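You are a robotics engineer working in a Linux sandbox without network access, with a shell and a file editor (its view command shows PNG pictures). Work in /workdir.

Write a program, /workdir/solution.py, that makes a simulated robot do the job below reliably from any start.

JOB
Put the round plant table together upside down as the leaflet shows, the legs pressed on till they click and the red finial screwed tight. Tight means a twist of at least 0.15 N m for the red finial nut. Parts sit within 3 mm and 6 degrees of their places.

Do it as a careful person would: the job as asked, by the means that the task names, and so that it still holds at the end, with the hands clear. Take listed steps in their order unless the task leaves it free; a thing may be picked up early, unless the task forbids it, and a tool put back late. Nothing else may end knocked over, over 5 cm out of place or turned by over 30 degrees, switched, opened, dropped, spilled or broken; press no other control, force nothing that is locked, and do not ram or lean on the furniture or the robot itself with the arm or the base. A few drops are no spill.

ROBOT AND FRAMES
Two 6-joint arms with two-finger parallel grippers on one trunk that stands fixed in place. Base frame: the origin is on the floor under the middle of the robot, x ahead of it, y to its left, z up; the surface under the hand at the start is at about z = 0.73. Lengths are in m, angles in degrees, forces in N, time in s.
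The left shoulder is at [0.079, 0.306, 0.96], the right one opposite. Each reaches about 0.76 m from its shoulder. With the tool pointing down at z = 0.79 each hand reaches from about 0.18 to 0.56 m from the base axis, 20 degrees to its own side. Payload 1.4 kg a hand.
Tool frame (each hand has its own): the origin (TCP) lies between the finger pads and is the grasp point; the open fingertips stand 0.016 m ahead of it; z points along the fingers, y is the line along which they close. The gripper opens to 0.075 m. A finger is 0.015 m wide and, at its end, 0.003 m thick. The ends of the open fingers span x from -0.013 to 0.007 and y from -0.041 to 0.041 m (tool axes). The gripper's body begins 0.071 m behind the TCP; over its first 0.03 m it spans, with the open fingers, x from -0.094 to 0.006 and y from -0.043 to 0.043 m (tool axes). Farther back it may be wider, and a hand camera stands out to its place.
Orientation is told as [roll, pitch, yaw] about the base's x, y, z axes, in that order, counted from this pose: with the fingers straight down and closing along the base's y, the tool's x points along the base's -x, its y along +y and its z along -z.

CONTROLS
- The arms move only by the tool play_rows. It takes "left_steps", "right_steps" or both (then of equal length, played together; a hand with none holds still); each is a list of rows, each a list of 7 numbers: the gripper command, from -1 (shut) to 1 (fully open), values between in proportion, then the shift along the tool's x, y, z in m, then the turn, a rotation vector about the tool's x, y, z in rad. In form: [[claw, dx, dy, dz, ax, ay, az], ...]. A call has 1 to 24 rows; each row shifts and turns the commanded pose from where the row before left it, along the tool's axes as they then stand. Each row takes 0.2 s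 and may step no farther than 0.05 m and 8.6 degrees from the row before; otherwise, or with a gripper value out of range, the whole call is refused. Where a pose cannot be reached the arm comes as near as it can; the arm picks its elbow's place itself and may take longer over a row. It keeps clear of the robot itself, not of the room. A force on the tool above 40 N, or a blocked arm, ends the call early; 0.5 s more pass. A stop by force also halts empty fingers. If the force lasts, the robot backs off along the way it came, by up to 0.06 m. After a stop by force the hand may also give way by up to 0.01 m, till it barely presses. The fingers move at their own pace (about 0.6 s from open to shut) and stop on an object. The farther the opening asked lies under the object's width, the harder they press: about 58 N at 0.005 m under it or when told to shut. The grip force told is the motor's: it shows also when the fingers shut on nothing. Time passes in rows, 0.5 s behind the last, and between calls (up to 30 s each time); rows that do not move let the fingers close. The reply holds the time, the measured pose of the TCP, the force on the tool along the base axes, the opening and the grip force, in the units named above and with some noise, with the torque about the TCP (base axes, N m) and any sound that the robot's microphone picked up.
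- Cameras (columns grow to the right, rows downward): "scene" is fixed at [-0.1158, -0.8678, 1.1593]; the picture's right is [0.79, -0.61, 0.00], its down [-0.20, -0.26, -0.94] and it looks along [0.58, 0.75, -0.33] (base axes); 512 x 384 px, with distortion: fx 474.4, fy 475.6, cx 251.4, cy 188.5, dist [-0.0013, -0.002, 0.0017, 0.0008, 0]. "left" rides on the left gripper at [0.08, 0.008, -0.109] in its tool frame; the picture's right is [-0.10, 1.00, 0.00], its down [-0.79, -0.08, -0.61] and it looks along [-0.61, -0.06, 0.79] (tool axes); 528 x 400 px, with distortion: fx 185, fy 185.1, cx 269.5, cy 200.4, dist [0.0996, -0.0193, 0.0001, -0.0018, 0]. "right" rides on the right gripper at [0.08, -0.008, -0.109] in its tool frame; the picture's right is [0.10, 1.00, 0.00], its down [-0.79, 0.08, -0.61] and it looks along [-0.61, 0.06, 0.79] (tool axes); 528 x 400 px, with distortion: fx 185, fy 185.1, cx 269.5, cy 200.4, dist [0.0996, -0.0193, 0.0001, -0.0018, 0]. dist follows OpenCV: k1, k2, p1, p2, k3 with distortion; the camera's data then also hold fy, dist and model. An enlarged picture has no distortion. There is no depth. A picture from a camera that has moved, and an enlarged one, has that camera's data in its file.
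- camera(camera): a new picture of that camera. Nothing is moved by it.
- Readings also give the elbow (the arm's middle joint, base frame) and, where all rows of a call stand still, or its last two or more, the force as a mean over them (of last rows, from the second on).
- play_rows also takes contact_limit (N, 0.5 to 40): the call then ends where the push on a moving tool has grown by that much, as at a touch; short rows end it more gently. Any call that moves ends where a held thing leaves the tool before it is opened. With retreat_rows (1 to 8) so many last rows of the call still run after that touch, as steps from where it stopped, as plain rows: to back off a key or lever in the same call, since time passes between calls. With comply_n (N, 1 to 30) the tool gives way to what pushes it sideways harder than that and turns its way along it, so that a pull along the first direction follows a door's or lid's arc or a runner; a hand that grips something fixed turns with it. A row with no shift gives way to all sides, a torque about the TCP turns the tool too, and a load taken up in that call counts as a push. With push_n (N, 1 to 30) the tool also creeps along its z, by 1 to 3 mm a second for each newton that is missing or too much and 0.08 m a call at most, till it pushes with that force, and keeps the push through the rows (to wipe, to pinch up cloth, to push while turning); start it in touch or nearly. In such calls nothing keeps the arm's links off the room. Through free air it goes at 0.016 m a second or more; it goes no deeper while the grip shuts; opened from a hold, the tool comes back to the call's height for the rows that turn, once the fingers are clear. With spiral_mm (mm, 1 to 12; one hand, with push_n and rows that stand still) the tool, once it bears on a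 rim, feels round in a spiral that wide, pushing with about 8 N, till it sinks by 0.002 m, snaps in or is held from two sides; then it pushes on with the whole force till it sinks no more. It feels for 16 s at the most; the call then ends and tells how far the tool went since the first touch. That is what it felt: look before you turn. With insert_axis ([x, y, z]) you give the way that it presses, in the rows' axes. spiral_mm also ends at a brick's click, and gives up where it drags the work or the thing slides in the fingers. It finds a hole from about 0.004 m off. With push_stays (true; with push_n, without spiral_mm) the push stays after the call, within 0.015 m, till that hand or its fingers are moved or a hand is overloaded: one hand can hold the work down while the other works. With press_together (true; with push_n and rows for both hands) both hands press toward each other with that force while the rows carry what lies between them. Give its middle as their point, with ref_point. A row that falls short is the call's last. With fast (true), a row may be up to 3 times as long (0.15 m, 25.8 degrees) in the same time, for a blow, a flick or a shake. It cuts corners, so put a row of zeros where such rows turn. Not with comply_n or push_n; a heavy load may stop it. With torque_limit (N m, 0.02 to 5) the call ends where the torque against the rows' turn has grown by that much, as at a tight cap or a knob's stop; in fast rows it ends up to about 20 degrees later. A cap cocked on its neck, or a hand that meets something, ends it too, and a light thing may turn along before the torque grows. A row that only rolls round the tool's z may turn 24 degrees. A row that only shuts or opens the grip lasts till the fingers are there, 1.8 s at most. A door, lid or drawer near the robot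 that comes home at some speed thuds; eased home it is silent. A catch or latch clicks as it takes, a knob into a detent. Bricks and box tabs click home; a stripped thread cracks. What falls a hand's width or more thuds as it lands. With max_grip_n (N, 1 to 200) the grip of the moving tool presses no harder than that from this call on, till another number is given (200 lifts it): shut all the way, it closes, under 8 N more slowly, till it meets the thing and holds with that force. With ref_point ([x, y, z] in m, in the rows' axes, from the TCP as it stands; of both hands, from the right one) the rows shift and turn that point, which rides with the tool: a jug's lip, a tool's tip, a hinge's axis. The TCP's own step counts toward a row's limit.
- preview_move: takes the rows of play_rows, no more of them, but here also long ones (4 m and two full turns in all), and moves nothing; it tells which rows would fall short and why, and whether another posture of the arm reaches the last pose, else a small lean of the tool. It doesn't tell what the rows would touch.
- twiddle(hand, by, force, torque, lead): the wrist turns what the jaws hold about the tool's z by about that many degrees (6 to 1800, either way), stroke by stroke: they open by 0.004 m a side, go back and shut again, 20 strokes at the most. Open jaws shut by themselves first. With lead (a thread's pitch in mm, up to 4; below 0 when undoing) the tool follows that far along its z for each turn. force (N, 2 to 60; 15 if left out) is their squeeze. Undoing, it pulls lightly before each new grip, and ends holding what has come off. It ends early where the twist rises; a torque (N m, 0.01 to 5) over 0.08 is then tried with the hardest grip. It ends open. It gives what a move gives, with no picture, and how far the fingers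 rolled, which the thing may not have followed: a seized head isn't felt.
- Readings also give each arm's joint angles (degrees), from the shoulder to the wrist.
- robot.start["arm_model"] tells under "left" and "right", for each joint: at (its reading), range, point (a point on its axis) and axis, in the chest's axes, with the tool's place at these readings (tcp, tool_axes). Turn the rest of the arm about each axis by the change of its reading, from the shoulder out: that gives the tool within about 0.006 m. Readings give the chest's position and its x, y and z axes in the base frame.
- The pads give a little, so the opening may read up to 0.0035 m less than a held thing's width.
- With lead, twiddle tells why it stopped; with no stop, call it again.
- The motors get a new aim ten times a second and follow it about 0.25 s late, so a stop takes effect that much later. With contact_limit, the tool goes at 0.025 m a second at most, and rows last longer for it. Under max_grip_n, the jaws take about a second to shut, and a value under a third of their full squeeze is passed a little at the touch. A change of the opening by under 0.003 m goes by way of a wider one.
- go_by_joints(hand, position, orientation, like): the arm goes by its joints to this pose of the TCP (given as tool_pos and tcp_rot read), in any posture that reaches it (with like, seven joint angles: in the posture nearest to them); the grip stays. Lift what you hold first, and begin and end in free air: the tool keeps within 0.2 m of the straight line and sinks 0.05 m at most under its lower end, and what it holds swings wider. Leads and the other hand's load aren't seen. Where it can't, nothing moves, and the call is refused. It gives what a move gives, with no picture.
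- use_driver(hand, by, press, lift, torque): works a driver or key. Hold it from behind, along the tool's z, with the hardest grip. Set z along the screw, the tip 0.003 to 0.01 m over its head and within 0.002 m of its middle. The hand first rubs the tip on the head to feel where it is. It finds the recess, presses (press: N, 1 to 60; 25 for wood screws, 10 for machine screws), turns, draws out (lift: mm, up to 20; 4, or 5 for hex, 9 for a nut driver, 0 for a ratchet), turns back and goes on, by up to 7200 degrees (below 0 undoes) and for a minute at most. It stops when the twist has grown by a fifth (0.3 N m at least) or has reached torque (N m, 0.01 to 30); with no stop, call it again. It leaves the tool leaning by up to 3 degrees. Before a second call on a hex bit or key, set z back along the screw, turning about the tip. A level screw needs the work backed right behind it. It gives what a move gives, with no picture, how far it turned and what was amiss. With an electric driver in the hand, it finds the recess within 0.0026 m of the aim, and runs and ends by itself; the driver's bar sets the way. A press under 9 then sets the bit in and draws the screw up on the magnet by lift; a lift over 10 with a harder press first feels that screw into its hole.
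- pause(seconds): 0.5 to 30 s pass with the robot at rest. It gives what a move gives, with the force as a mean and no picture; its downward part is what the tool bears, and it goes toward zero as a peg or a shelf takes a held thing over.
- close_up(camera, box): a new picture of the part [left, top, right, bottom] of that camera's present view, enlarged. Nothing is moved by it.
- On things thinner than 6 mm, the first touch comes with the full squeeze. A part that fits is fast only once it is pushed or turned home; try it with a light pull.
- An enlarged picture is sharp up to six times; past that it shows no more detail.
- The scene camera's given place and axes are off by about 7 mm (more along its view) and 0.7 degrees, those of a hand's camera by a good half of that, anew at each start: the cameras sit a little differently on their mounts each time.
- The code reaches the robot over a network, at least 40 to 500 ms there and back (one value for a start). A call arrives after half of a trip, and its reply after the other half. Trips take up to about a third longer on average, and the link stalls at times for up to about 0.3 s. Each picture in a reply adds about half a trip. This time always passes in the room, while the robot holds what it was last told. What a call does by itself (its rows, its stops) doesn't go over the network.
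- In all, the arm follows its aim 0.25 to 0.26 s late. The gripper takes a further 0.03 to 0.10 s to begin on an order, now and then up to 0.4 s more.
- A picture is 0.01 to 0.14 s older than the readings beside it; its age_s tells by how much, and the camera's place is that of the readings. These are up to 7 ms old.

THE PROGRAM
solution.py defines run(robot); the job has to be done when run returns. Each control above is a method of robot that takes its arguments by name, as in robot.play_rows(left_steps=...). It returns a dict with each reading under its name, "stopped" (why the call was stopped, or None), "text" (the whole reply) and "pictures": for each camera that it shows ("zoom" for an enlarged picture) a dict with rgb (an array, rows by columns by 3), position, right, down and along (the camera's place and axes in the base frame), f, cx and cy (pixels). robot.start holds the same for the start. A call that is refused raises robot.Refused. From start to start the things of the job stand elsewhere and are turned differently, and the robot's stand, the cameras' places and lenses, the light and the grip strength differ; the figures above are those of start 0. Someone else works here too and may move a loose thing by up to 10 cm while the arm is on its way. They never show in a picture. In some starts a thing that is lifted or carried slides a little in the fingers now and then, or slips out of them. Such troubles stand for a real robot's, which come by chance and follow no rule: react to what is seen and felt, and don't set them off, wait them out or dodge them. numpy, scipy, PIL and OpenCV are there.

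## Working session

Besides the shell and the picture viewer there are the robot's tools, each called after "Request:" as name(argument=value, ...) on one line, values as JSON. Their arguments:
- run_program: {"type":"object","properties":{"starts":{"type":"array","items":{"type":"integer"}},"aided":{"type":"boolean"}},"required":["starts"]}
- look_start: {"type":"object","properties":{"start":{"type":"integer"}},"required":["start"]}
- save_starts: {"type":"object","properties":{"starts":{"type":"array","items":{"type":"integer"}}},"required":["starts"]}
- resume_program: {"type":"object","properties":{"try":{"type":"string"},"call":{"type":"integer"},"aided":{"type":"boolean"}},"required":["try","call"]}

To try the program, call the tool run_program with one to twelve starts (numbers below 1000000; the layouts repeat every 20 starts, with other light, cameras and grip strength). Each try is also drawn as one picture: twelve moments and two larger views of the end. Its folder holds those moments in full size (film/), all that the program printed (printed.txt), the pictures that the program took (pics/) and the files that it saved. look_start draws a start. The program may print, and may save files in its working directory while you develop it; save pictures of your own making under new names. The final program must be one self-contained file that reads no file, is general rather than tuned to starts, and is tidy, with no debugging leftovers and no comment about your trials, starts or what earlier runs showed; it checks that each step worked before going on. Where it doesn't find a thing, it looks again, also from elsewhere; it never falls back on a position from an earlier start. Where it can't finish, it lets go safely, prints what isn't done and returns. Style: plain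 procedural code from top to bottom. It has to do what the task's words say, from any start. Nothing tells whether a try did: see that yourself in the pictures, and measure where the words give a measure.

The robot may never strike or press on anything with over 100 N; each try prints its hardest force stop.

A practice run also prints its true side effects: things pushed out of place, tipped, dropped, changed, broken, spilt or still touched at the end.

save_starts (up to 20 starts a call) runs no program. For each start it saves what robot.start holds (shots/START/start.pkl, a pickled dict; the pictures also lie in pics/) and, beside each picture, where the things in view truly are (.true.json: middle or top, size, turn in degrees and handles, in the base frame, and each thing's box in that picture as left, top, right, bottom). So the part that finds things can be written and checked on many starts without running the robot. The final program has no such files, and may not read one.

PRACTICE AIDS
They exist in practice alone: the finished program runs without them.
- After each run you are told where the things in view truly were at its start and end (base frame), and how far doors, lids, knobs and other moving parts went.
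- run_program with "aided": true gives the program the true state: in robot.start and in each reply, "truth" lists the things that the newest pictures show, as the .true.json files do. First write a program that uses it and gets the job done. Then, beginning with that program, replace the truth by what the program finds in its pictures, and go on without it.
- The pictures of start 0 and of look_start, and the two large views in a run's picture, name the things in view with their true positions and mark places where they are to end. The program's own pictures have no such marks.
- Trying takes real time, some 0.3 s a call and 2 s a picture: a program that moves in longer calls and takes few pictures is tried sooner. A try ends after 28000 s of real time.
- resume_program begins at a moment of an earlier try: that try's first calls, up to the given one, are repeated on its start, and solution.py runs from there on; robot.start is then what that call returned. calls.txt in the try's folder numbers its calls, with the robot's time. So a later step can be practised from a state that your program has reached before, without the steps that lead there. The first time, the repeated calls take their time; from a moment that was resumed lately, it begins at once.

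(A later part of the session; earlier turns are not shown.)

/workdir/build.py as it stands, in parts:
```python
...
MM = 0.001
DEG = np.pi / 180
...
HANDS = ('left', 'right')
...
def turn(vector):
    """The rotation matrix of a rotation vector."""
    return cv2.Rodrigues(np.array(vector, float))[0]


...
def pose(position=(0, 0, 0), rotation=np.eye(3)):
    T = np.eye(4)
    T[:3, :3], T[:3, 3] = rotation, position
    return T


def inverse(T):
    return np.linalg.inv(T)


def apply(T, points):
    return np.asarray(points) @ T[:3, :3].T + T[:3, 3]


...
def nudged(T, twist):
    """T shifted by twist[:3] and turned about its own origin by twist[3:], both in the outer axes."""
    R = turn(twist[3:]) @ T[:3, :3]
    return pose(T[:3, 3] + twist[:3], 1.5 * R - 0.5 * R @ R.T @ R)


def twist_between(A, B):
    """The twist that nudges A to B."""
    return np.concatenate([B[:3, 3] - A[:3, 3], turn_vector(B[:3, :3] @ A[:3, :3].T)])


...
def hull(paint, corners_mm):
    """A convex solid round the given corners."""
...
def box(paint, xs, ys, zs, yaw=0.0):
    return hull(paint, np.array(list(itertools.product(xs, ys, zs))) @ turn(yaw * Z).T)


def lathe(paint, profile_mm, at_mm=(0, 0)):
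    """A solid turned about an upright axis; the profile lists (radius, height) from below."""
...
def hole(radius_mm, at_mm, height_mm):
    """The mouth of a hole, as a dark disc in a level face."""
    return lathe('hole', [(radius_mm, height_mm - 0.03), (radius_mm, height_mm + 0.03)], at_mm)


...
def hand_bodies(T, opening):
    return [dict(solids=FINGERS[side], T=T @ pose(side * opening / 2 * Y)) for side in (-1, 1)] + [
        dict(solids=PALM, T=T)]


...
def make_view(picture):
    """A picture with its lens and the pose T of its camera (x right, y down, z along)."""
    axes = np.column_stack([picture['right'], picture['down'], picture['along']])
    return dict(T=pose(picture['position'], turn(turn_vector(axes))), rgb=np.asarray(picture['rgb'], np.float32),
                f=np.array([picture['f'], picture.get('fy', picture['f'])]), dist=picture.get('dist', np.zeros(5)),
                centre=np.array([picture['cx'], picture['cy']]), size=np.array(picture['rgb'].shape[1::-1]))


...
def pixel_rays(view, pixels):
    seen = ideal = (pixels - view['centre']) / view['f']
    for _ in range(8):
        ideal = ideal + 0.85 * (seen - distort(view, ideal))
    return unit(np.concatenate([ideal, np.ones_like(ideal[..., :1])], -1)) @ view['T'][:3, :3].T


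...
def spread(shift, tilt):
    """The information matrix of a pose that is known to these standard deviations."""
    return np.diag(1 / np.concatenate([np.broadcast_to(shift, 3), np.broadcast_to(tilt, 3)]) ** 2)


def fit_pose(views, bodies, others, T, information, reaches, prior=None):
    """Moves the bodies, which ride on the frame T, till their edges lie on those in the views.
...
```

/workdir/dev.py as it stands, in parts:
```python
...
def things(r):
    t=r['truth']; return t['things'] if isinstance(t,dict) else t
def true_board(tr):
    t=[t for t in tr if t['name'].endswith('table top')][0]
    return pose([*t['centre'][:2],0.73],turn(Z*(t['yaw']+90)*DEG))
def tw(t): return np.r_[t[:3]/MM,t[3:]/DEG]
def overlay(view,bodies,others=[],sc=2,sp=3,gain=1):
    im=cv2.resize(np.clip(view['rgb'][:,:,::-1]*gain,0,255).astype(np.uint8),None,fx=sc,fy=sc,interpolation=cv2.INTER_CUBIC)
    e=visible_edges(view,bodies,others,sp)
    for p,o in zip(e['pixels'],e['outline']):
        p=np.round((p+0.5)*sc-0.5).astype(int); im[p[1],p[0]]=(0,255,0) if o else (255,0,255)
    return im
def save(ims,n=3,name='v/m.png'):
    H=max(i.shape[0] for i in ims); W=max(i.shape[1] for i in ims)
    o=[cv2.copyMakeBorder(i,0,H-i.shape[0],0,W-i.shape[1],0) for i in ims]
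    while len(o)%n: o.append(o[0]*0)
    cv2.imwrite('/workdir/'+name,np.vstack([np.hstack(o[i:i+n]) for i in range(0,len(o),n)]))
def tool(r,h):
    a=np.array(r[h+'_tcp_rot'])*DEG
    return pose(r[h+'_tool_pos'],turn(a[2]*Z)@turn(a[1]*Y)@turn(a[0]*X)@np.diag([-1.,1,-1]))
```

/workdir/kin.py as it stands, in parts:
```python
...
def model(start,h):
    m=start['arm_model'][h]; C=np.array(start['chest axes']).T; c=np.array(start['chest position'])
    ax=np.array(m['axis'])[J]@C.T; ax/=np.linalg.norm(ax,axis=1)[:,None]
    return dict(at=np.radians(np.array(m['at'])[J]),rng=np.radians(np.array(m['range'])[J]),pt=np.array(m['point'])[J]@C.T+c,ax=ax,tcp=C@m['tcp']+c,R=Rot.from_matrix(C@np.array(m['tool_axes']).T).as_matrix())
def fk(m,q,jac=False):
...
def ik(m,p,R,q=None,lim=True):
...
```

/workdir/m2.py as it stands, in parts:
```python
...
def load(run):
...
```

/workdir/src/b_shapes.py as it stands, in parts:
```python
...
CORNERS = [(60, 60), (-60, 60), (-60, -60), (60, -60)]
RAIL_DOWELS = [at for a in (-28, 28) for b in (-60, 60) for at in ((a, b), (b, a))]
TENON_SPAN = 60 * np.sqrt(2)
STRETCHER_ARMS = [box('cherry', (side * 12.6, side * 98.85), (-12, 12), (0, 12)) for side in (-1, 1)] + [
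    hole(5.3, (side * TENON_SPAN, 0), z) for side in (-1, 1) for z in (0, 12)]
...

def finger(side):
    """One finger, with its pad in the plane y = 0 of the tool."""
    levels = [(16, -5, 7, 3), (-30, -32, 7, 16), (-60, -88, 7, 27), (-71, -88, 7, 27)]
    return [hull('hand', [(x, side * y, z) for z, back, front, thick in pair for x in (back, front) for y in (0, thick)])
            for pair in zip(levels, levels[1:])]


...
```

View /workdir/v/m.png

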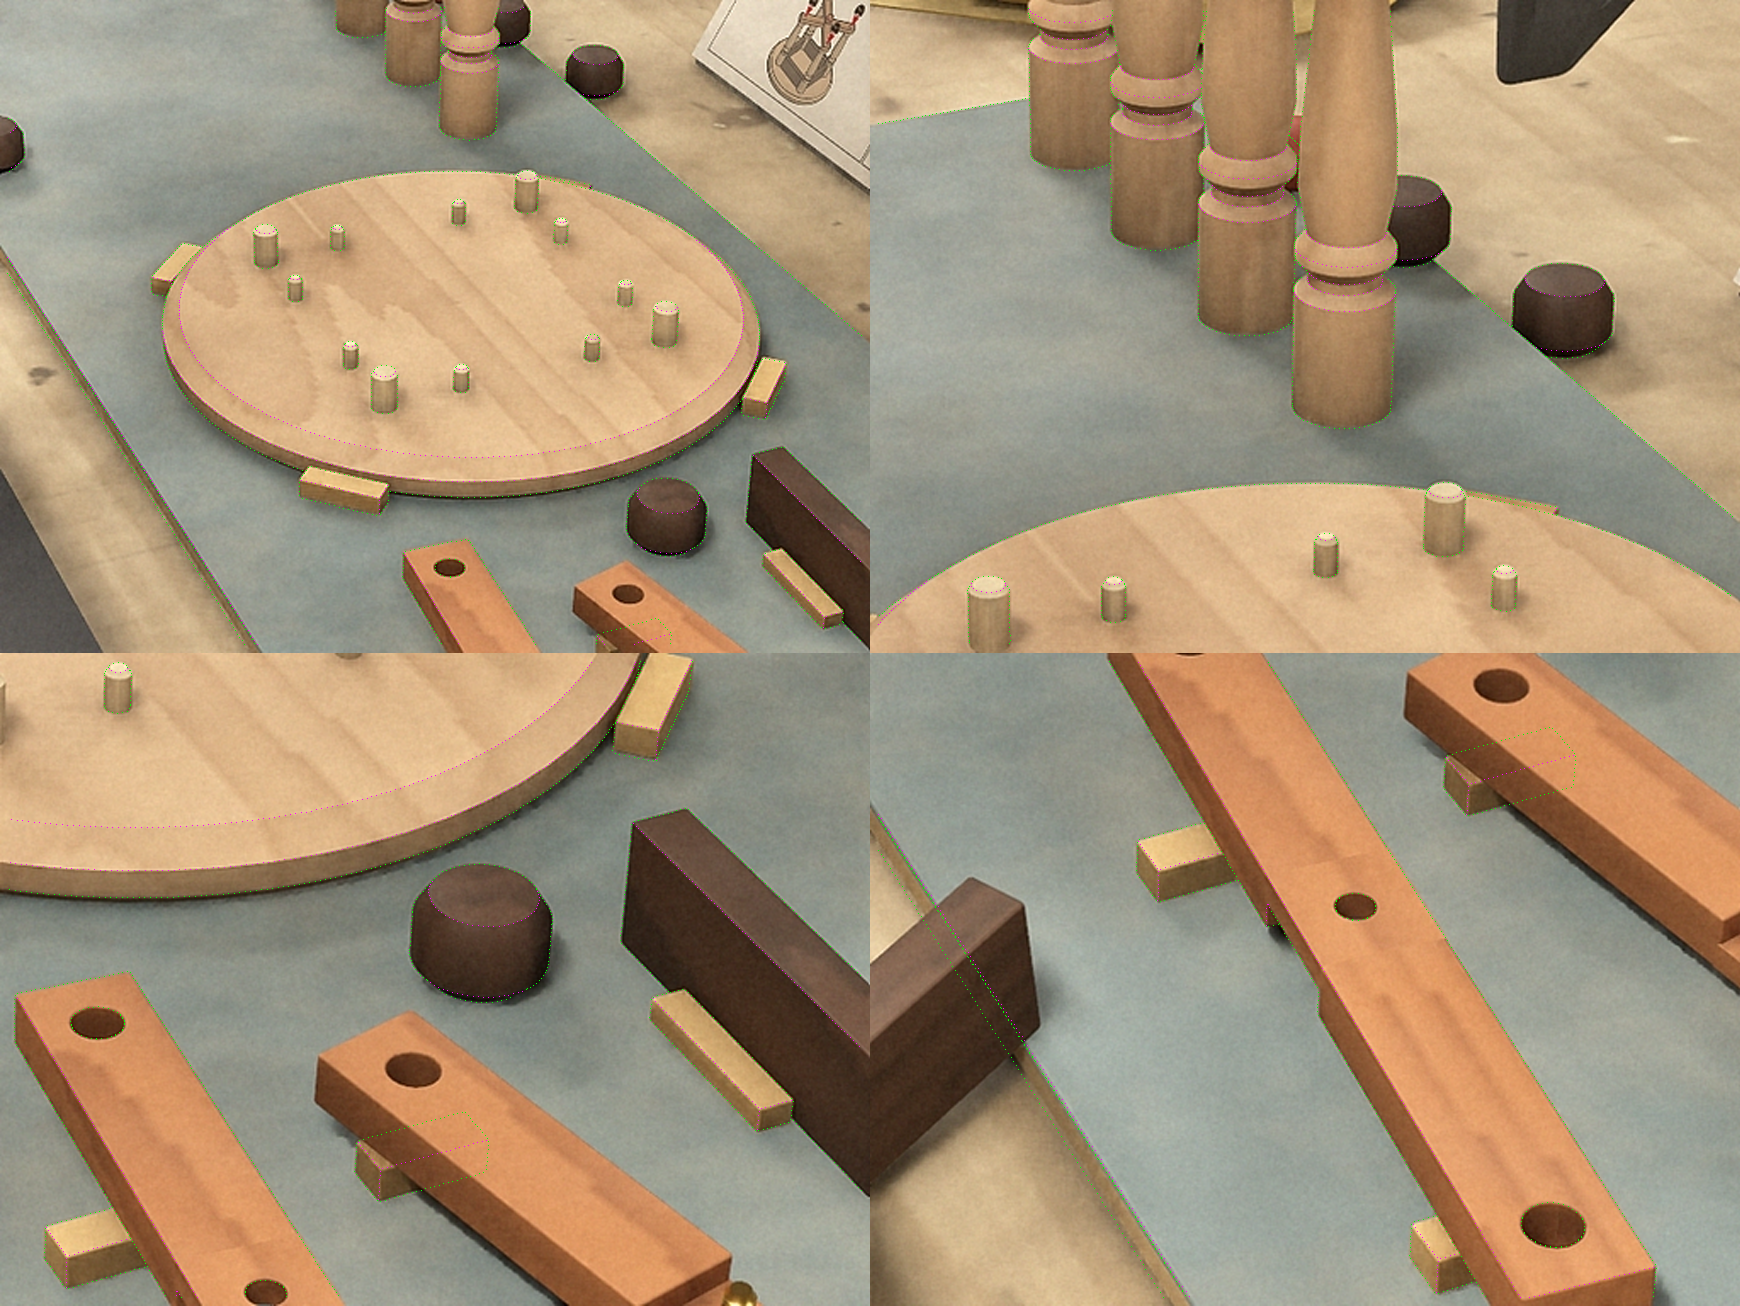

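```bash
cd /workdir; python3 - <<'E'
s=open('src/b_shapes.py').read()
a=s.index("STRETCHER_ARMS =");b=s.index("def finger")
s=s[:a]+'''STRETCHER_ARMS = [box('cherry', (side * 12.5, side * 99), (-12, 12), (0, 12)) for side in (-1, 1)] + [
    hole(5.2, (side * TENON_SPAN, 0), z) for side in (-1, 1) for z in (0, 12)]

SOLIDS = dict(
    board=[box('pine', (-149.8, 149.8), (-400, 400), (0, 8)), box('felt', (-149.8, 149.8), (-400, 400), (8, 9))]
    + [box('pine', (121, 130.6), (-15.7, 15.7), (9, 17), yaw * DEG) for yaw in (45, 135, 225, 315)]
    + [box('pine', (x - 3.9, x + 3.9), (y - 19.9, y + 19.9), (9, 14))
       for x in (34.2, 56.4, 94.2, 116.4) for y in (-204.4, -325.8)]
    + [box('pine', (x - 11.8, x + 11.8), (y - 4.8, y + 4.8), (9, 16.8)) for x in (-100, -35) for y in (-210, -320)],
    top=[lathe('beech', [(113, 0), (120, 3), (120, 10), (113, 16)])]
    + [lathe('dowel', [(4.9, 16), (4.9, 30.3), (3.6, 32)], at) for at in CORNERS]
    + [lathe('dowel', [(2.9, 16), (2.9, 24.6), (1.9, 26)], at) for at in RAIL_DOWELS],
    rail=[box('walnut', (-45.5, 45.5), (-6.5, 6.5), (0, 30)), hole(3.5, (-28, 0), 0), hole(3.5, (28, 0), 0)],
    leg=[lathe('beech', [(13.4, 0), (13.5, 34), (10, 37), (10, 40), (13.4, 44), (13.5, 47), (10.5, 51), (13, 64),
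                         (12.5, 80), (9, 121), (12, 126), (12, 135)]),
         lathe('beech', [(4.5, 135), (4.5, 154.2), (2.7, 156)]), hole(5.3, (0, 0), 0)],
    lower=STRETCHER_ARMS + [box('cherry', (-12.5, 12.5), (-12, 12), (0, 6)),
                            lathe('brass', [(2.9, 6), (2.9, 18), (2.1, 19)])],
    upper=STRETCHER_ARMS + [box('cherry', (-12.5, 12.5), (-12, 12), (6, 12)), hole(3.7, (0, 0), 6),
                            hole(3.7, (0, 0), 12)],
    nut=[lathe('red', [(10.5, 0), (12.5, 2), (12.5, 12), (9, 16), (4, 18)]), hole(3.6, (0, 0), 0)],
    foot=[lathe('walnut', [(10, 0), (14, 4.4), (14, 14.4), (11, 19.6)]), hole(4.9, (0, 0), 0)])


'''+s[b:]
open('src/b_shapes.py','w').write(s)
E
python3 m3.py 005_start1 005_start5 005_start7 005_start13 >/dev/null
cat > m5.py <<'E'
from dev import *
import kin
trk=[]
for run in ['005_start1','005_start5','005_start7','005_start13']:
    st,L=pickle.load(open(f'runs/{run}/log.pkl','rb'))
    R=pickle.load(open(f'runs/{run}/loc.pkl','rb'))
    for h in HANDS:
        m=kin.model(st,h)
        rs=[r for r in R if r['h']==h]
        if not rs: continue
        qs=[m['at']];sg=[]
        for n,k,r,dt in L:
            if n=='play_rows' and h+'_steps' in k: qs.append(np.array(r[h+'_joint angles'])[kin.J]*DEG)
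            if n in('camera','close_up') and k['camera']==h: sg.append(np.clip((qs[-1]-qs[-2])/(0.4*DEG),-1,1))
        Js=[];es=[];fe=[]
        for r,s in zip(rs,sg):
            p,Rm,J,A,P=kin.fk(m,r['q'],True)
            fe.append(tw(twist_between(pose(p,Rm),r['Tt'])))
            qc=kin.ik(m,*r['cmd'][1:],r['q'])[0];qm=kin.ik(m,r['Tt'][:3,3],r['Tt'][:3,:3],r['q'])[0]
            cm=[(0.5*(P[1]+P[2]),1.3,1),(0.5*(P[2]+P[3]),0.9,2),(P[3]*.3+P[4]*.7,0.46,3),(P[5],0.4,4),(P[5]+Rm[:,2]*0.05,0.6,5)]
            tau=np.array([sum(A[j]@np.cross(c-P[j],-9.8*ms*Z) for c,ms,l in cm if l>=j) for j in range(6)])
            trk.append((run+h,s,(qm-qc)/DEG,tau))
            base=np.eye(6);base[:3,3:]=np.cross(np.eye(3),p-[0.4,0,0.8]).T
            toolj=np.kron(np.eye(2),Rm)
            Js.append(np.hstack([J,J*tau,J*s,base,toolj]));es.append(twist_between(r['Tt'],r['Tg']))
        W=np.tile(np.r_[[1/0.0005]*3,[1/(0.1*DEG)]*3],len(Js));J=np.vstack(Js);e=np.concatenate(es)
        print(run,h,'fk err',np.abs(fe).max(0))
        for nm,sd in [('off',(2,0,0,0)),('+sag',(2,.3,0,0)),('+lash',(2,.3,.2,0)),('+base',(2,.3,.2,1))]:
            sig=np.r_[[sd[0]*DEG]*6,[sd[1]*DEG]*6,[sd[2]*DEG]*6,[sd[3]*.005]*3,[sd[3]*DEG]*3,[.004]*3,[.5*DEG]*3]+1e-9
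            x=np.linalg.solve((J*W[:,None]**2).T@J+np.diag(sig**-2),J.T@(W*W*e))
            print('  ',nm,tw((e-J@x).reshape(-1,6).std(0)),end='')
            if nm=='+lash':xx=x
        x=xx
        print('\n     off',x[:6]/DEG,'sag',x[6:12]/DEG,'lash',x[12:18]/DEG,'tool',tw(x[24:]))
for name in sorted(set(t[0] for t in trk)):
    s=np.array([t[1] for t in trk if t[0]==name]);e=np.array([t[2] for t in trk if t[0]==name])
    print(name,' '.join('[%+.2f %+.2f|%.2f]'%(e[s[:,j]>.9,j].mean(),e[s[:,j]<-.9,j].mean(),e[s[:,j]>.9,j].std()) for j in range(6)))
E
python3 m5.py
```

```text
005_start1 left fk err [0.37 0.42 0.5  0.09 0.09 0.1 ]
   off [1.9  1.4  1.18 0.28 0.21 0.31]   +sag [1.81 1.26 0.74 0.15 0.14 0.3 ]   +lash [0.92 0.73 0.65 0.14 0.12 0.2 ]   +base [0.98 0.58 0.41 0.09 0.08 0.18]
     off [ 0.17 -1.66 -2.15 -0.17  0.04  0.91] sag [ 0.    0.16  0.4   0.43 -0.34  0.  ] lash [-0.25 -0.06  0.03 -0.   -0.06 -0.11] tool [ 5.39  0.71  0.24 -0.35  0.16 -0.07]
005_start1 right fk err [0.34 0.6  0.56 0.13 0.09 0.14]
   off [1.21 1.23 0.68 0.18 0.16 0.13]   +sag [0.81 1.06 0.51 0.17 0.13 0.13]   +lash [0.67 0.68 0.47 0.15 0.11 0.1 ]   +base [0.51 0.36 0.37 0.09 0.09 0.08]
     off [-0.74 -0.2  -1.3   0.32 -0.77  2.42] sag [0.   0.03 0.26 0.46 0.22 0.  ] lash [-0.15 -0.05 -0.04 -0.05 -0.07 -0.01] tool [-0.45 -0.89 -1.29  0.04 -0.22  0.16]
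005_start5 left fk err [0.57 0.6  0.91 0.12 0.1  0.1 ]
   off [2.07 3.21 2.61 0.34 0.24 0.22]   +sag [2.23 2.87 1.2  0.3  0.31 0.22]   +lash [2.02 2.65 1.44 0.32 0.29 0.21]   +base [0.41 0.3  0.44 0.08 0.06 0.07]
     off [ 0.48 -7.69 10.74 -7.44 -1.27  3.29] sag [ 0.    0.35 -0.52  0.37  0.97  0.  ] lash [-0.04 -0.12 -0.14  0.09 -0.12 -0.02] tool [-2.15 -7.64 -3.33 -0.55 -0.57 -0.11]
005_start5 right fk err [0.67 0.58 0.66 0.08 0.16 0.12]
   off [0.91 0.97 0.48 0.16 0.16 0.14]   +sag [0.8  1.   0.39 0.13 0.14 0.15]   +lash [0.67 0.59 0.36 0.12 0.09 0.07]   +base [0.33 0.36 0.27 0.07 0.06 0.06]
     off [ 0.71 -0.66  0.83 -1.26  0.82 -1.05] sag [ 0.    0.04 -0.03  0.41  0.37 -0.  ] lash [-0.16 -0.07 -0.04 -0.02 -0.1  -0.05] tool [-5.26 -0.59 -1.65  0.08 -0.05 -0.06]
005_start7 left fk err [0.36 0.53 0.57 0.09 0.1  0.09]
   off [0.66 1.13 0.77 0.15 0.14 0.14]   +sag [0.55 1.12 0.68 0.16 0.11 0.14]   +lash [0.49 0.56 0.64 0.15 0.1  0.07]   +base [0.32 0.35 0.35 0.07 0.09 0.04]
     off [ 0.74  0.45 -1.3   0.81  0.96  0.31] sag [0.   0.02 0.2  0.12 0.05 0.  ] lash [-0.17 -0.05 -0.01 -0.04 -0.11 -0.05] tool [ 1.93  0.7  -0.33 -0.09 -0.06 -0.03]
005_start13 left fk err [0.38 0.4  0.67 0.1  0.1  0.1 ]
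   off [2.34 1.65 1.8  0.38 0.19 0.31]   +sag [2.16 1.53 0.89 0.24 0.24 0.3 ]   +lash [1.5  1.6  0.68 0.22 0.2  0.22]   +base [0.95 0.44 0.31 0.06 0.08 0.19]
     off [ 1.74 -3.11  1.27 -2.52  1.83 -0.39] sag [ 0.    0.21  0.06 -0.08 -0.32  0.  ] lash [-0.21 -0.06  0.08 -0.11 -0.02 -0.16] tool [ 8.73  2.3  -6.59 -0.42  0.2  -0.  ]
005_start13 right fk err [0.66 0.4  0.53 0.08 0.07 0.15]
   off [1.54 0.8  0.85 0.25 0.16 0.14]   +sag [1.1  1.   0.67 0.22 0.13 0.14]   +lash [1.04 0.95 0.58 0.2  0.11 0.12]   +base [0.37 0.31 0.23 0.07 0.07 0.07]
     off [-0.15 -1.87  0.66 -1.72  0.2   2.01] sag [0.   0.1  0.15 0.67 0.54 0.  ] lash [-0.05 -0.06 -0.06 -0.03  0.    0.02] tool [ 1.75  0.22  3.59  0.27 -0.    0.12]
005_start13left [-0.29 +0.89|0.13] [-0.56 +0.58|0.47] [-0.26 +0.29|0.64] [+0.46 +0.33|2.32] [-0.53 -0.38|0.15] [-0.85 +0.36|1.34]
005_start13right [-0.17 +0.18|0.09] [-0.57 +0.26|0.54] [-0.41 +0.41|0.18] [-0.38 +0.47|0.41] [-0.47 +0.46|0.37] [-0.42 +0.46|0.15]
005_start1left [-0.60 +0.84|0.47] [-0.50 +0.81|0.50] [-0.42 +0.40|0.74] [+1.40 +1.26|2.99] [-0.38 -0.13|0.44] [-0.34 +0.44|0.62]
005_start1right [-0.02 +0.16|0.21] [-0.76 +0.01|0.61] [+0.08 +0.96|0.59] [-0.83 +0.27|0.55] [-0.52 +0.39|0.13] [-0.40 +0.35|0.32]
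005_start5left [-0.18 +0.23|0.13] [-0.71 +0.94|0.45] [-0.45 +0.15|0.76] [+0.01 +0.19|0.36] [-0.43 +0.45|0.18] [-0.43 +0.46|0.24]
005_start5right [-0.08 +0.22|0.12] [-0.42 +0.66|0.70] [-0.23 +0.14|0.41] [-0.17 +0.33|0.54] [-0.32 +0.40|0.12] [-0.34 +0.64|0.20]
005_start7left [-0.14 +0.16|0.12] [-0.77 +0.60|0.27] [-0.02 +0.76|0.36] [-0.48 +0.47|0.54] [-0.40 +0.53|0.19] [-0.29 +0.27|0.24]
```

```bash
cd /workdir; cat > m6.py <<'E'
from dev import *
import kin
def scene_T(run):
    st,L=pickle.load(open(f'runs/{run}/log.pkl','rb'))
    tr=things(st);B=true_board(tr)
    Zs=[make_view(l[2]['pictures']['zoom']) for l in L if l[0]=='close_up' and l[1]['camera']=='scene']
    bodies=[dict(solids=SOLIDS['board'],T=B),dict(solids=SOLIDS['top'],T=B@pose(Z*0.009))]+[dict(solids=SOLIDS['leg'],T=pose([*t['centre'][:2],0.739])) for t in tr if 'leg' in t['name']]
    f=fit_pose(Zs[:18],bodies,[],Zs[0]['T'],spread(0.01,1*DEG),[60,30,12,5,3])
    T=nudged(Zs[0]['T']@inverse(f['T'])@Zs[0]['T'],np.zeros(6))
    for v in Zs:v['T']=T
    v=make_view(st['pictures']['scene']);v['T']=T
    return st,L,B,T,Zs,v
def hit(v,px,ax,val):
    r=pixel_rays(v,np.array(px,float));e=v['T'][:3,3];return e+r*(val-e[ax])/r[ax]
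if __name__=='__main__':
  st,L,B,T,Zs,v=scene_T('005_start1')
  z=dict(Zs[0],f=np.array([1049.,1049]),centre=np.array([15.8,239.7]))
  bl=hit(z,(32,243),2,0.73);br=hit(v,(397,266),2,0.73)
  tl=hit(z,(141,16),1,bl[1]);tr_=hit(z,(432,93),2,tl[2])
  print([(p-B[:3,3])/MM for p in (bl,br,tl,tr_,hit(z,(415,353),2,0.732))])
  ims=[]
  for run,h,i in (('005_start13','right',-2),('005_start5','right',-2),('005_start7','left',-1)):
    st,L,B,T,Zs,v=scene_T(run)
    loc=[r for r in pickle.load(open(f'runs/{run}/loc.pkl','rb')) if r['h']==h][9]
    print(apply(inverse(loc['Tg']),T[:3,3]))
    ims.append(overlay(Zs[i],hand_bodies(loc['Tg'],0.075),sc=1.5,gain=1.8))
  # stiffness
  st,L=pickle.load(open('runs/005_start5/log.pkl','rb'))
  for h in HANDS:
    m=kin.model(st,h);E=[];F=[];Js=[]
    for n,k,r,dt in L:
        if n=='play_rows' and h+'_steps' in k:
            q=np.array(r[h+'_joint angles'])[kin.J]*DEG;Tt=tool(r,h)
            qm=kin.ik(m,Tt[:3,3],Tt[:3,:3],q)[0];qc=kin.ik(m,*r['cmd'][1:],q)[0];J=kin.fk(m,qm,True)[2]
            E.append(qc-qm);F.append(np.r_[r[h+'_wrist_force'],r[h+'_ft_torque']]);Js.append(J)
    E=np.array(E);tau=np.array([J.T@f for J,f in zip(Js,F)])
    print(h,[(round(np.polyfit(E[:,j],tau[:,j],1)[0],1),round(np.corrcoef(E[:,j],tau[:,j])[0,1],2)) for j in range(6)],np.std(F,0))
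    A=np.vstack([np.linalg.pinv(J[:3].T)*e for J,e in zip(Js,E)]);b=np.array(F)[:,:3].ravel()
    x=np.linalg.lstsq(A,b)[0];print(x,(A@x-b).std())
  save(ims,2)
E
python3 m6.py 2>&1 | sed 's/np.float64//g'
```

```text
[array([250.54, 155.78,   0.  ]), array([ 274.34, -275.59,    0.  ]), array([397.65, 155.78, 262.12]), array([ 392.68, -262.48,  262.12]), array([ 421.56, -270.98,    2.  ])]
[ 0.24 -0.63 -0.56]
[ 0.21 -0.73 -0.34]
[ 0.44  0.6  -0.35]
left [((-15.5), (-0.25)), ((0.4), (0.01)), ((-33.5), (-0.64)), ((2.4), (0.04)), ((1.0), (0.09)), ((-2.1), (-0.23))] [2.14 1.89 1.54 0.04 0.04 0.04]
[-25.19 -18.72 -63.39 -18.39  56.53 267.44] 1.425864664764894
right [((-6.5), (-0.09)), ((7.9), (0.26)), ((-36.2), (-0.39)), ((26.9), (0.28)), ((-7.3), (-0.48)), ((-3.3), (-0.36))] [3.41 1.27 0.95 0.04 0.05 0.04]
[ -22.58  -24.59  -59.46   15.49 -102.54 -391.05] 1.8866707253046275
```

View /workdir/v/m.png

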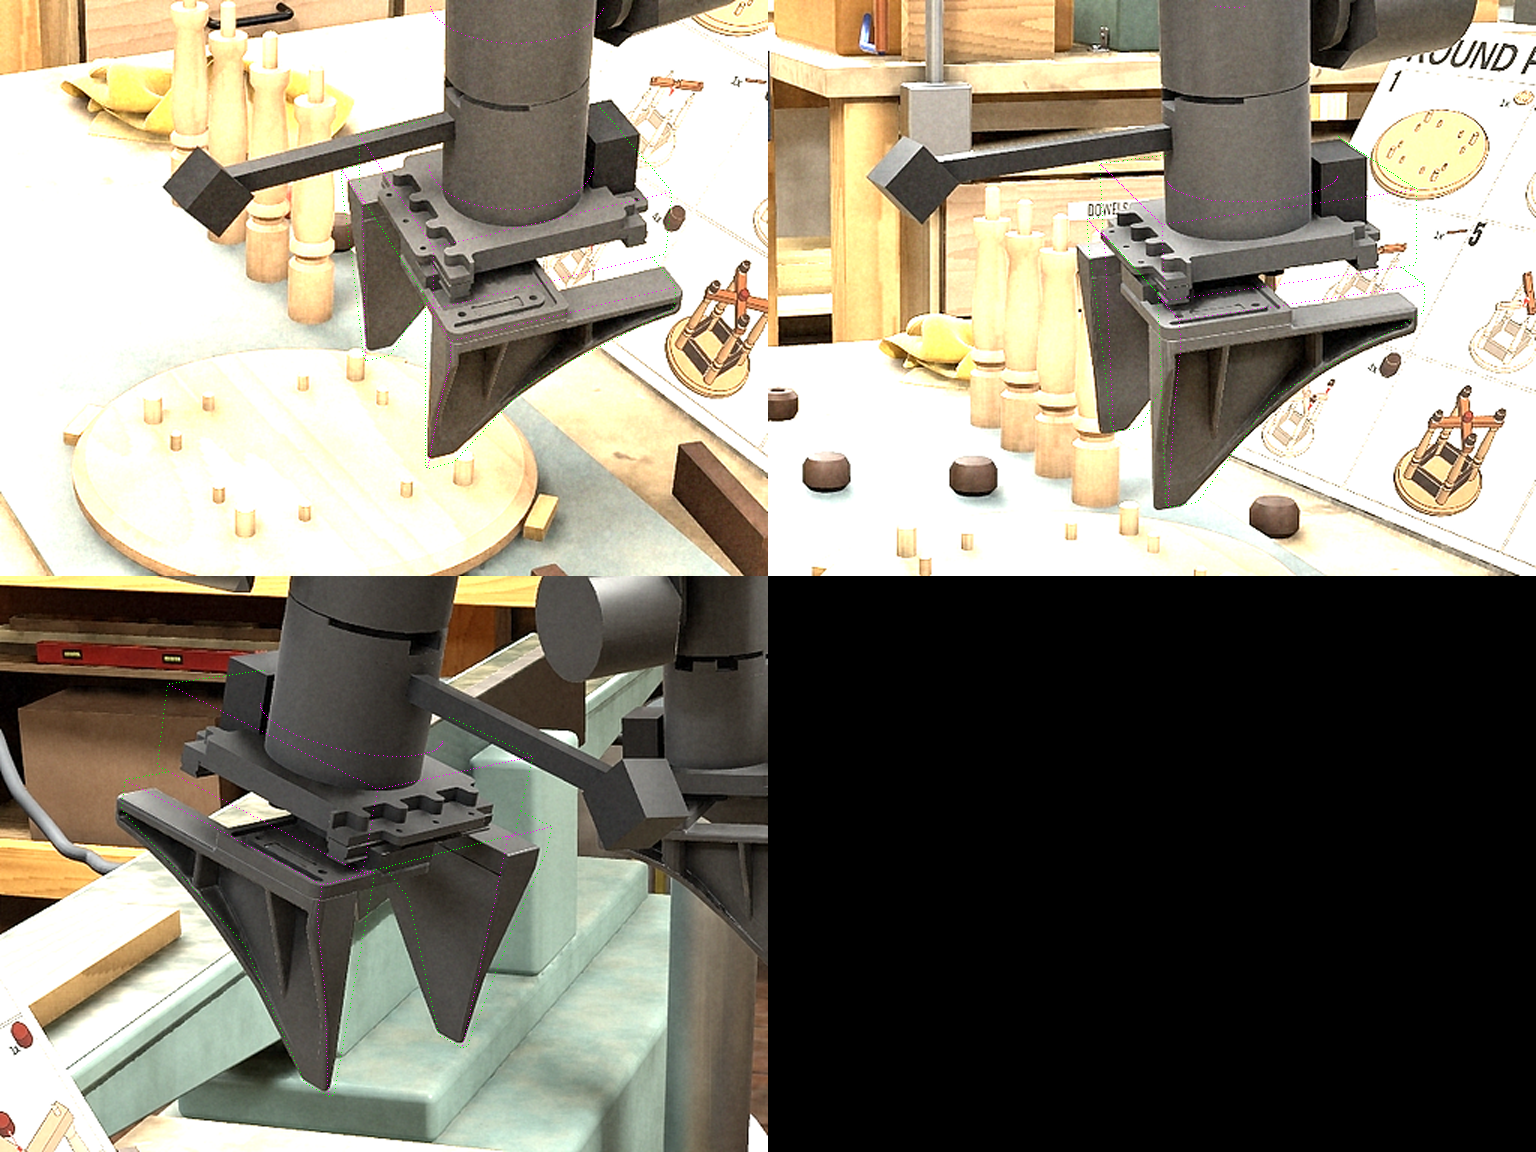

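```bash
cd /workdir; cat > m7.py <<'E'
from dev import *
from m6 import hit
def sv(s):
    st=pickle.load(open(f'shots/{s}/start.pkl','rb'));tr=json.load(open(f'shots/{s}/pics/000_scene.true.json'))['things'];B=true_board(tr)
    v=make_view(st['pictures']['scene'])
    bodies=[dict(solids=SOLIDS['board'],T=B),dict(solids=SOLIDS['top'],T=B@pose(Z*0.009))]+[dict(solids=SOLIDS['leg'],T=pose([*t['centre'][:2],0.739])) for t in tr if 'leg' in t['name']]
    f=fit_pose([v],bodies,[],v['T'],spread(0.006,0.7*DEG),[16,8,3,3])
    v['T']=nudged(v['T']@inverse(f['T'])@v['T'],np.zeros(6))
    return v,B,f['share']
def tri(obs):
    A=np.zeros((3,3));b=np.zeros(3)
    for v,px,B in obs:
        r=B[:3,:3].T@pixel_rays(v,np.array(px,float));P=np.eye(3)-np.outer(r,r);A+=P;b+=P@apply(inverse(B),v['T'][:3,3])
    return np.linalg.solve(A,b)/MM
if __name__=='__main__':
    V={s:sv(s) for s in range(20)}
    print([round(V[s][2],2) for s in V])
    I=np.eye(4)
    print('chest top corner',tri([(V[2][0],(171,248),I),(V[3][0],(666-512,264),I),(V[4][0],(1206-1024,262),I),(V[5][0],(106,648-384),I),(V[8][0],(1210-1024,603-384),I),(V[13][0],(739-512,1036-768),I)]))
    print('chest low corner',tri([(V[2][0],(174,303),I),(V[3][0],(669-512,322),I),(V[4][0],(1210-1024,319),I),(V[5][0],(111,697-384),I),(V[8][0],(1211-1024,626-384),I),(V[13][0],(740-512,1071-768),I)]))
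    for nm,o in dict(tl={2:(367,58),5:(347,490-384),7:(620-512,455-384),9:(143,896-768),13:(883-512,813-768)},tr={2:(507,70),5:(476,497-384),13:(1015-512,858-768)}).items():
        print(nm,tri([(V[s][0],p,V[s][1]) for s,p in o.items() if s in(2,5,13)]))
    print('tr',tri([(V[s][0],p,V[s][1]) for s,p in {2:(507,70),5:(476,497-384),13:(1015-512,858-768),7:(620-512,455-384),9:(143,896-768)}.items()]))
    print('tl',tri([(V[s][0],p,V[s][1]) for s,p in {2:(367,58),5:(347,490-384),13:(883-512,813-768),9:(42,906-768)}.items()]))
    for s,p in [(5,(134,567-384)),(8,(1213-1024,676-384)),(17,(1217-1024,1115-768)),(17,(1024-1024,1035-768)),(9,(38,1030-768)),(9,(122,1044-768)),(5,(419,629-384)),(5,(310,583-384)),(13,(999-512,966-768)),(13,(939-512,987-768)),(3,(990-512,243)),(13,(1023-512,1010-768)),(7,(700-512,520-384)),(9,(355,968-768))]:
        print(s,p,apply(inverse(V[s][1]),hit(V[s][0],p,2,0.73))/MM)
    ims=[]
    for s in (0,8,10,17,18,19):
        v,B,_=V[s]
        ims.append(overlay(v,[dict(solids=[box('hand',(-120,150),(-420,420),(830,893))],T=I),dict(solids=[hull('paper',[(x,y,z) for y in(-265,155) for x,z in((255,0),(395,262),(420,0))])],T=B)],sc=1,sp=2))
    save(ims,3)
E
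python3 m7.py 2>&1 | sed 's/np.float64//g'
```

```text
Traceback (most recent call last):
  File "/workdir/m7.py", line 16, in <module>
    V={s:sv(s) for s in range(20)}
         ~~^^^
  File "/workdir/m7.py", line 4, in sv
    st=pickle.load(open(f'shots/{s}/start.pkl','rb'));tr=json.load(open(f'shots/{s}/pics/000_scene.true.json'))['things'];B=true_board(tr)
                                                                                                                            ~~~~~~~~~~^^^^
  File "/workdir/dev.py", line 9, in true_board
    t=[t for t in tr if t['name'].endswith('table top')][0]
      ~~~~~~~~~~~~~~~~~~~~~~~~~~~~~~~~~~~~~~~~~~~~~~~~~~^^^
IndexError: list index out of range
```

View /workdir/v/m.png

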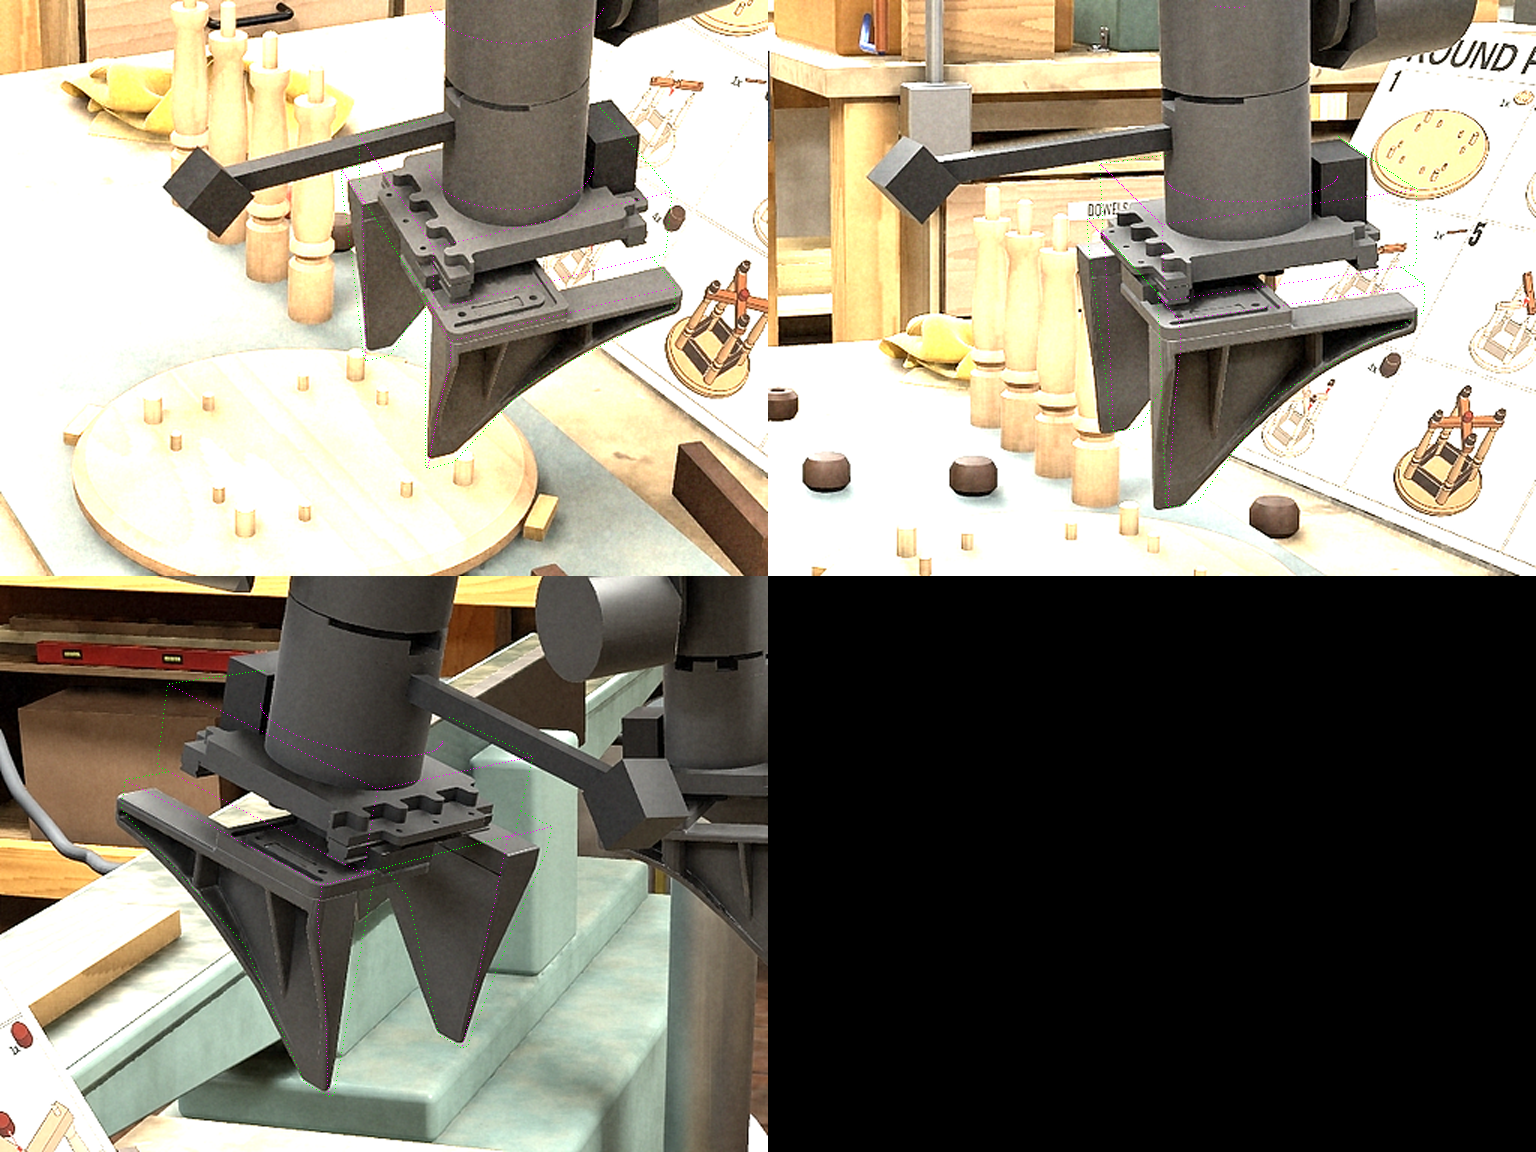

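```bash
cd /workdir; sed -i '1a import os\nif os.path.exists("/workdir/v/m.png"): os.remove("/workdir/v/m.png")' dev.py
python3 - <<'E'
import json,collections
for s in range(20):
    t=json.load(open(f'/workdir/shots/{s}/pics/000_scene.true.json'))['things']
    c=collections.Counter(x['name'] for x in t)
    if len(t)!=16 or 'round plant table top' not in c: print(s,len(t),dict(c))
E
```

```text
4 16 {'walnut apron rail': 4, 'walnut bun foot': 4, 'stretcher with the stud': 1, 'stretcher with the middle hole': 1, 'turned table leg': 4, 'red finial nut': 1, 'yellow cloth': 1}
8 16 {'walnut apron rail': 4, 'walnut bun foot': 4, 'stretcher with the stud': 1, 'stretcher with the middle hole': 1, 'turned table leg': 4, 'red finial nut': 1, 'yellow cloth': 1}
```

```bash
cd /workdir; python3 - <<'E'
s=open('dev.py').read()
s=s.replace("t=[t for t in tr if t['name'].endswith('table top')][0]","t=([t for t in tr if t['name'].endswith('table top')]+[dict(centre=[.405,-.09],yaw=-90)])[0]")
open('dev.py','w').write(s)
E
python3 m7.py 2>&1 | sed 's/np.float64//g'
```

```text
[(0.75), (0.84), (0.82), (0.72), (0.81), (0.87), (0.73), (0.83), (0.84), (0.85), (0.83), (0.79), (0.87), (0.85), (0.73), (0.85), (0.86), (0.79), (0.72), (0.86)]
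chest top corner [ 162.43 -428.1   848.1 ]
chest low corner [ 162.16 -432.61  782.38]
tl [231.33  52.34 286.69]
tr [ 267.66 -280.63  288.57]
tr [ 345.4  -211.11  271.16]
tl [365.33 255.42 263.04]
5 (134, 183) [-253.04  631.1     0.  ]
8 (189, 292) [-253.77 -548.78    0.  ]
17 (193, 347) [-395.27  593.17    0.  ]
17 (0, 267) [267.79 740.36   0.  ]
9 (38, 262) [451.85 191.18   0.  ]
9 (122, 276) [234.74 238.67   0.  ]
5 (419, 245) [ 277.31 -125.81    0.  ]
5 (310, 199) [215.23 275.84   0.  ]
13 (487, 198) [ 434.2  -210.59    0.  ]
13 (427, 219) [ 249.29 -223.42    0.  ]
3 (478, 243) [ 418.07 -342.63    0.  ]
13 (511, 242) [ 346.63 -350.91    0.  ]
7 (188, 136) [ 276.31 -542.33    0.  ]
9 (355, 200) [-218.73 -562.24    0.  ]
```

View /workdir/v/m.png

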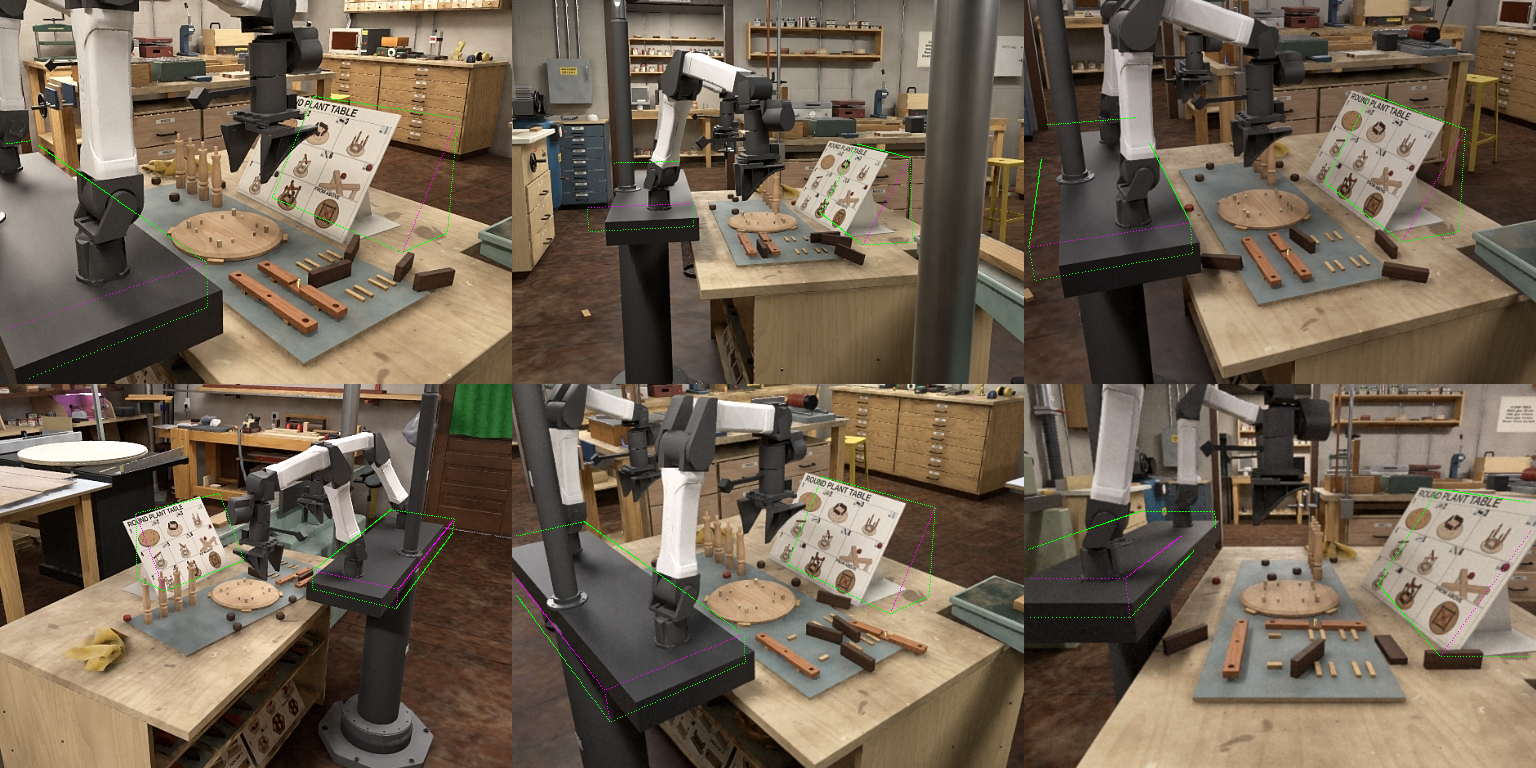

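```bash
cd /workdir; cat > m8.py <<'E'
from m7 import *
ims=[]
for s in range(20):
    v,B,_=sv(s)
    best=None
    for w,hh in [(210,300),(220,300),(230,300),(215,290),(220,310)]:
      for dy in (-0.04,0,0.04):
        so=[box('paper',(0,3),(-w,w),(0,hh))]
        T=B@pose([0.24,0.01+dy,0],turn(Y*25*DEG))
        f=fit_pose([v],[dict(solids=so,T=T)],[],T,spread([0.02,0.03,0.001],[1e-4,2*DEG,4*DEG]),[24,12,6,3])
        if best is None or f['share']>best[0]['share']:best=(f,w,hh,so)
    f,w,hh,so=best
    print(s,w,hh,round(f['share'],2),tw(twist_between(pose([0,0,0],turn(Y*25*DEG)),inverse(B)@f['T'])).round(0))
    if s in(0,1,5,9,17,19):ims.append(overlay(v,[dict(solids=so,T=f['T']),dict(solids=[box('hand',(-100,162),(-430,430),(782,850))],T=np.eye(4))],sc=1,sp=2))
save(ims)
E
python3 m8.py
```

```text
0 220 310 0.83 [205.  65.  -5.   0.   6.  -4.]
1 210 300 0.89 [236. -57.   4.   0.   5.  -2.]
2 220 310 0.89 [249.  27.  -5.  -0.   5.   6.]
3 210 300 0.91 [230.  18.   3.   0.   4.   0.]
4 220 310 0.88 [219.  16.  -5.  -0.   5.   3.]
5 220 300 0.9 [244.  91.   1.  -0.   4.   7.]
6 210 300 0.68 [234.  86.   3.   0.   4.   1.]
7 210 300 0.85 [212. -58.   4.   0.   5.  -2.]
8 210 300 0.91 [200.  40.   2.  -0.   4.   8.]
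9 220 310 0.73 [239.  -9.  -3.  -0.   5.  -3.]
10 210 300 0.9 [222.  -3.   4.  -0.   4.   2.]
11 210 300 0.9 [219. -72.   4.   0.   4.  -2.]
12 210 300 0.89 [224.  69.   4.   0.   5.   3.]
13 210 300 0.9 [228.  -6.   4.   0.   5.   1.]
14 220 310 0.9 [246. -23.  -3.  -0.   6.  -5.]
15 230 300 0.68 [244. -33.  -2.   0.   3.  11.]
16 210 300 0.91 [184.  57.   4.   0.   4.  -1.]
17 210 300 0.82 [227.  15.   2.  -1.   4.  10.]
18 210 300 0.86 [226.  21.   3.   0.   5.  -3.]
19 210 300 0.61 [237.   5.   1.  -0.   2.   2.]
```

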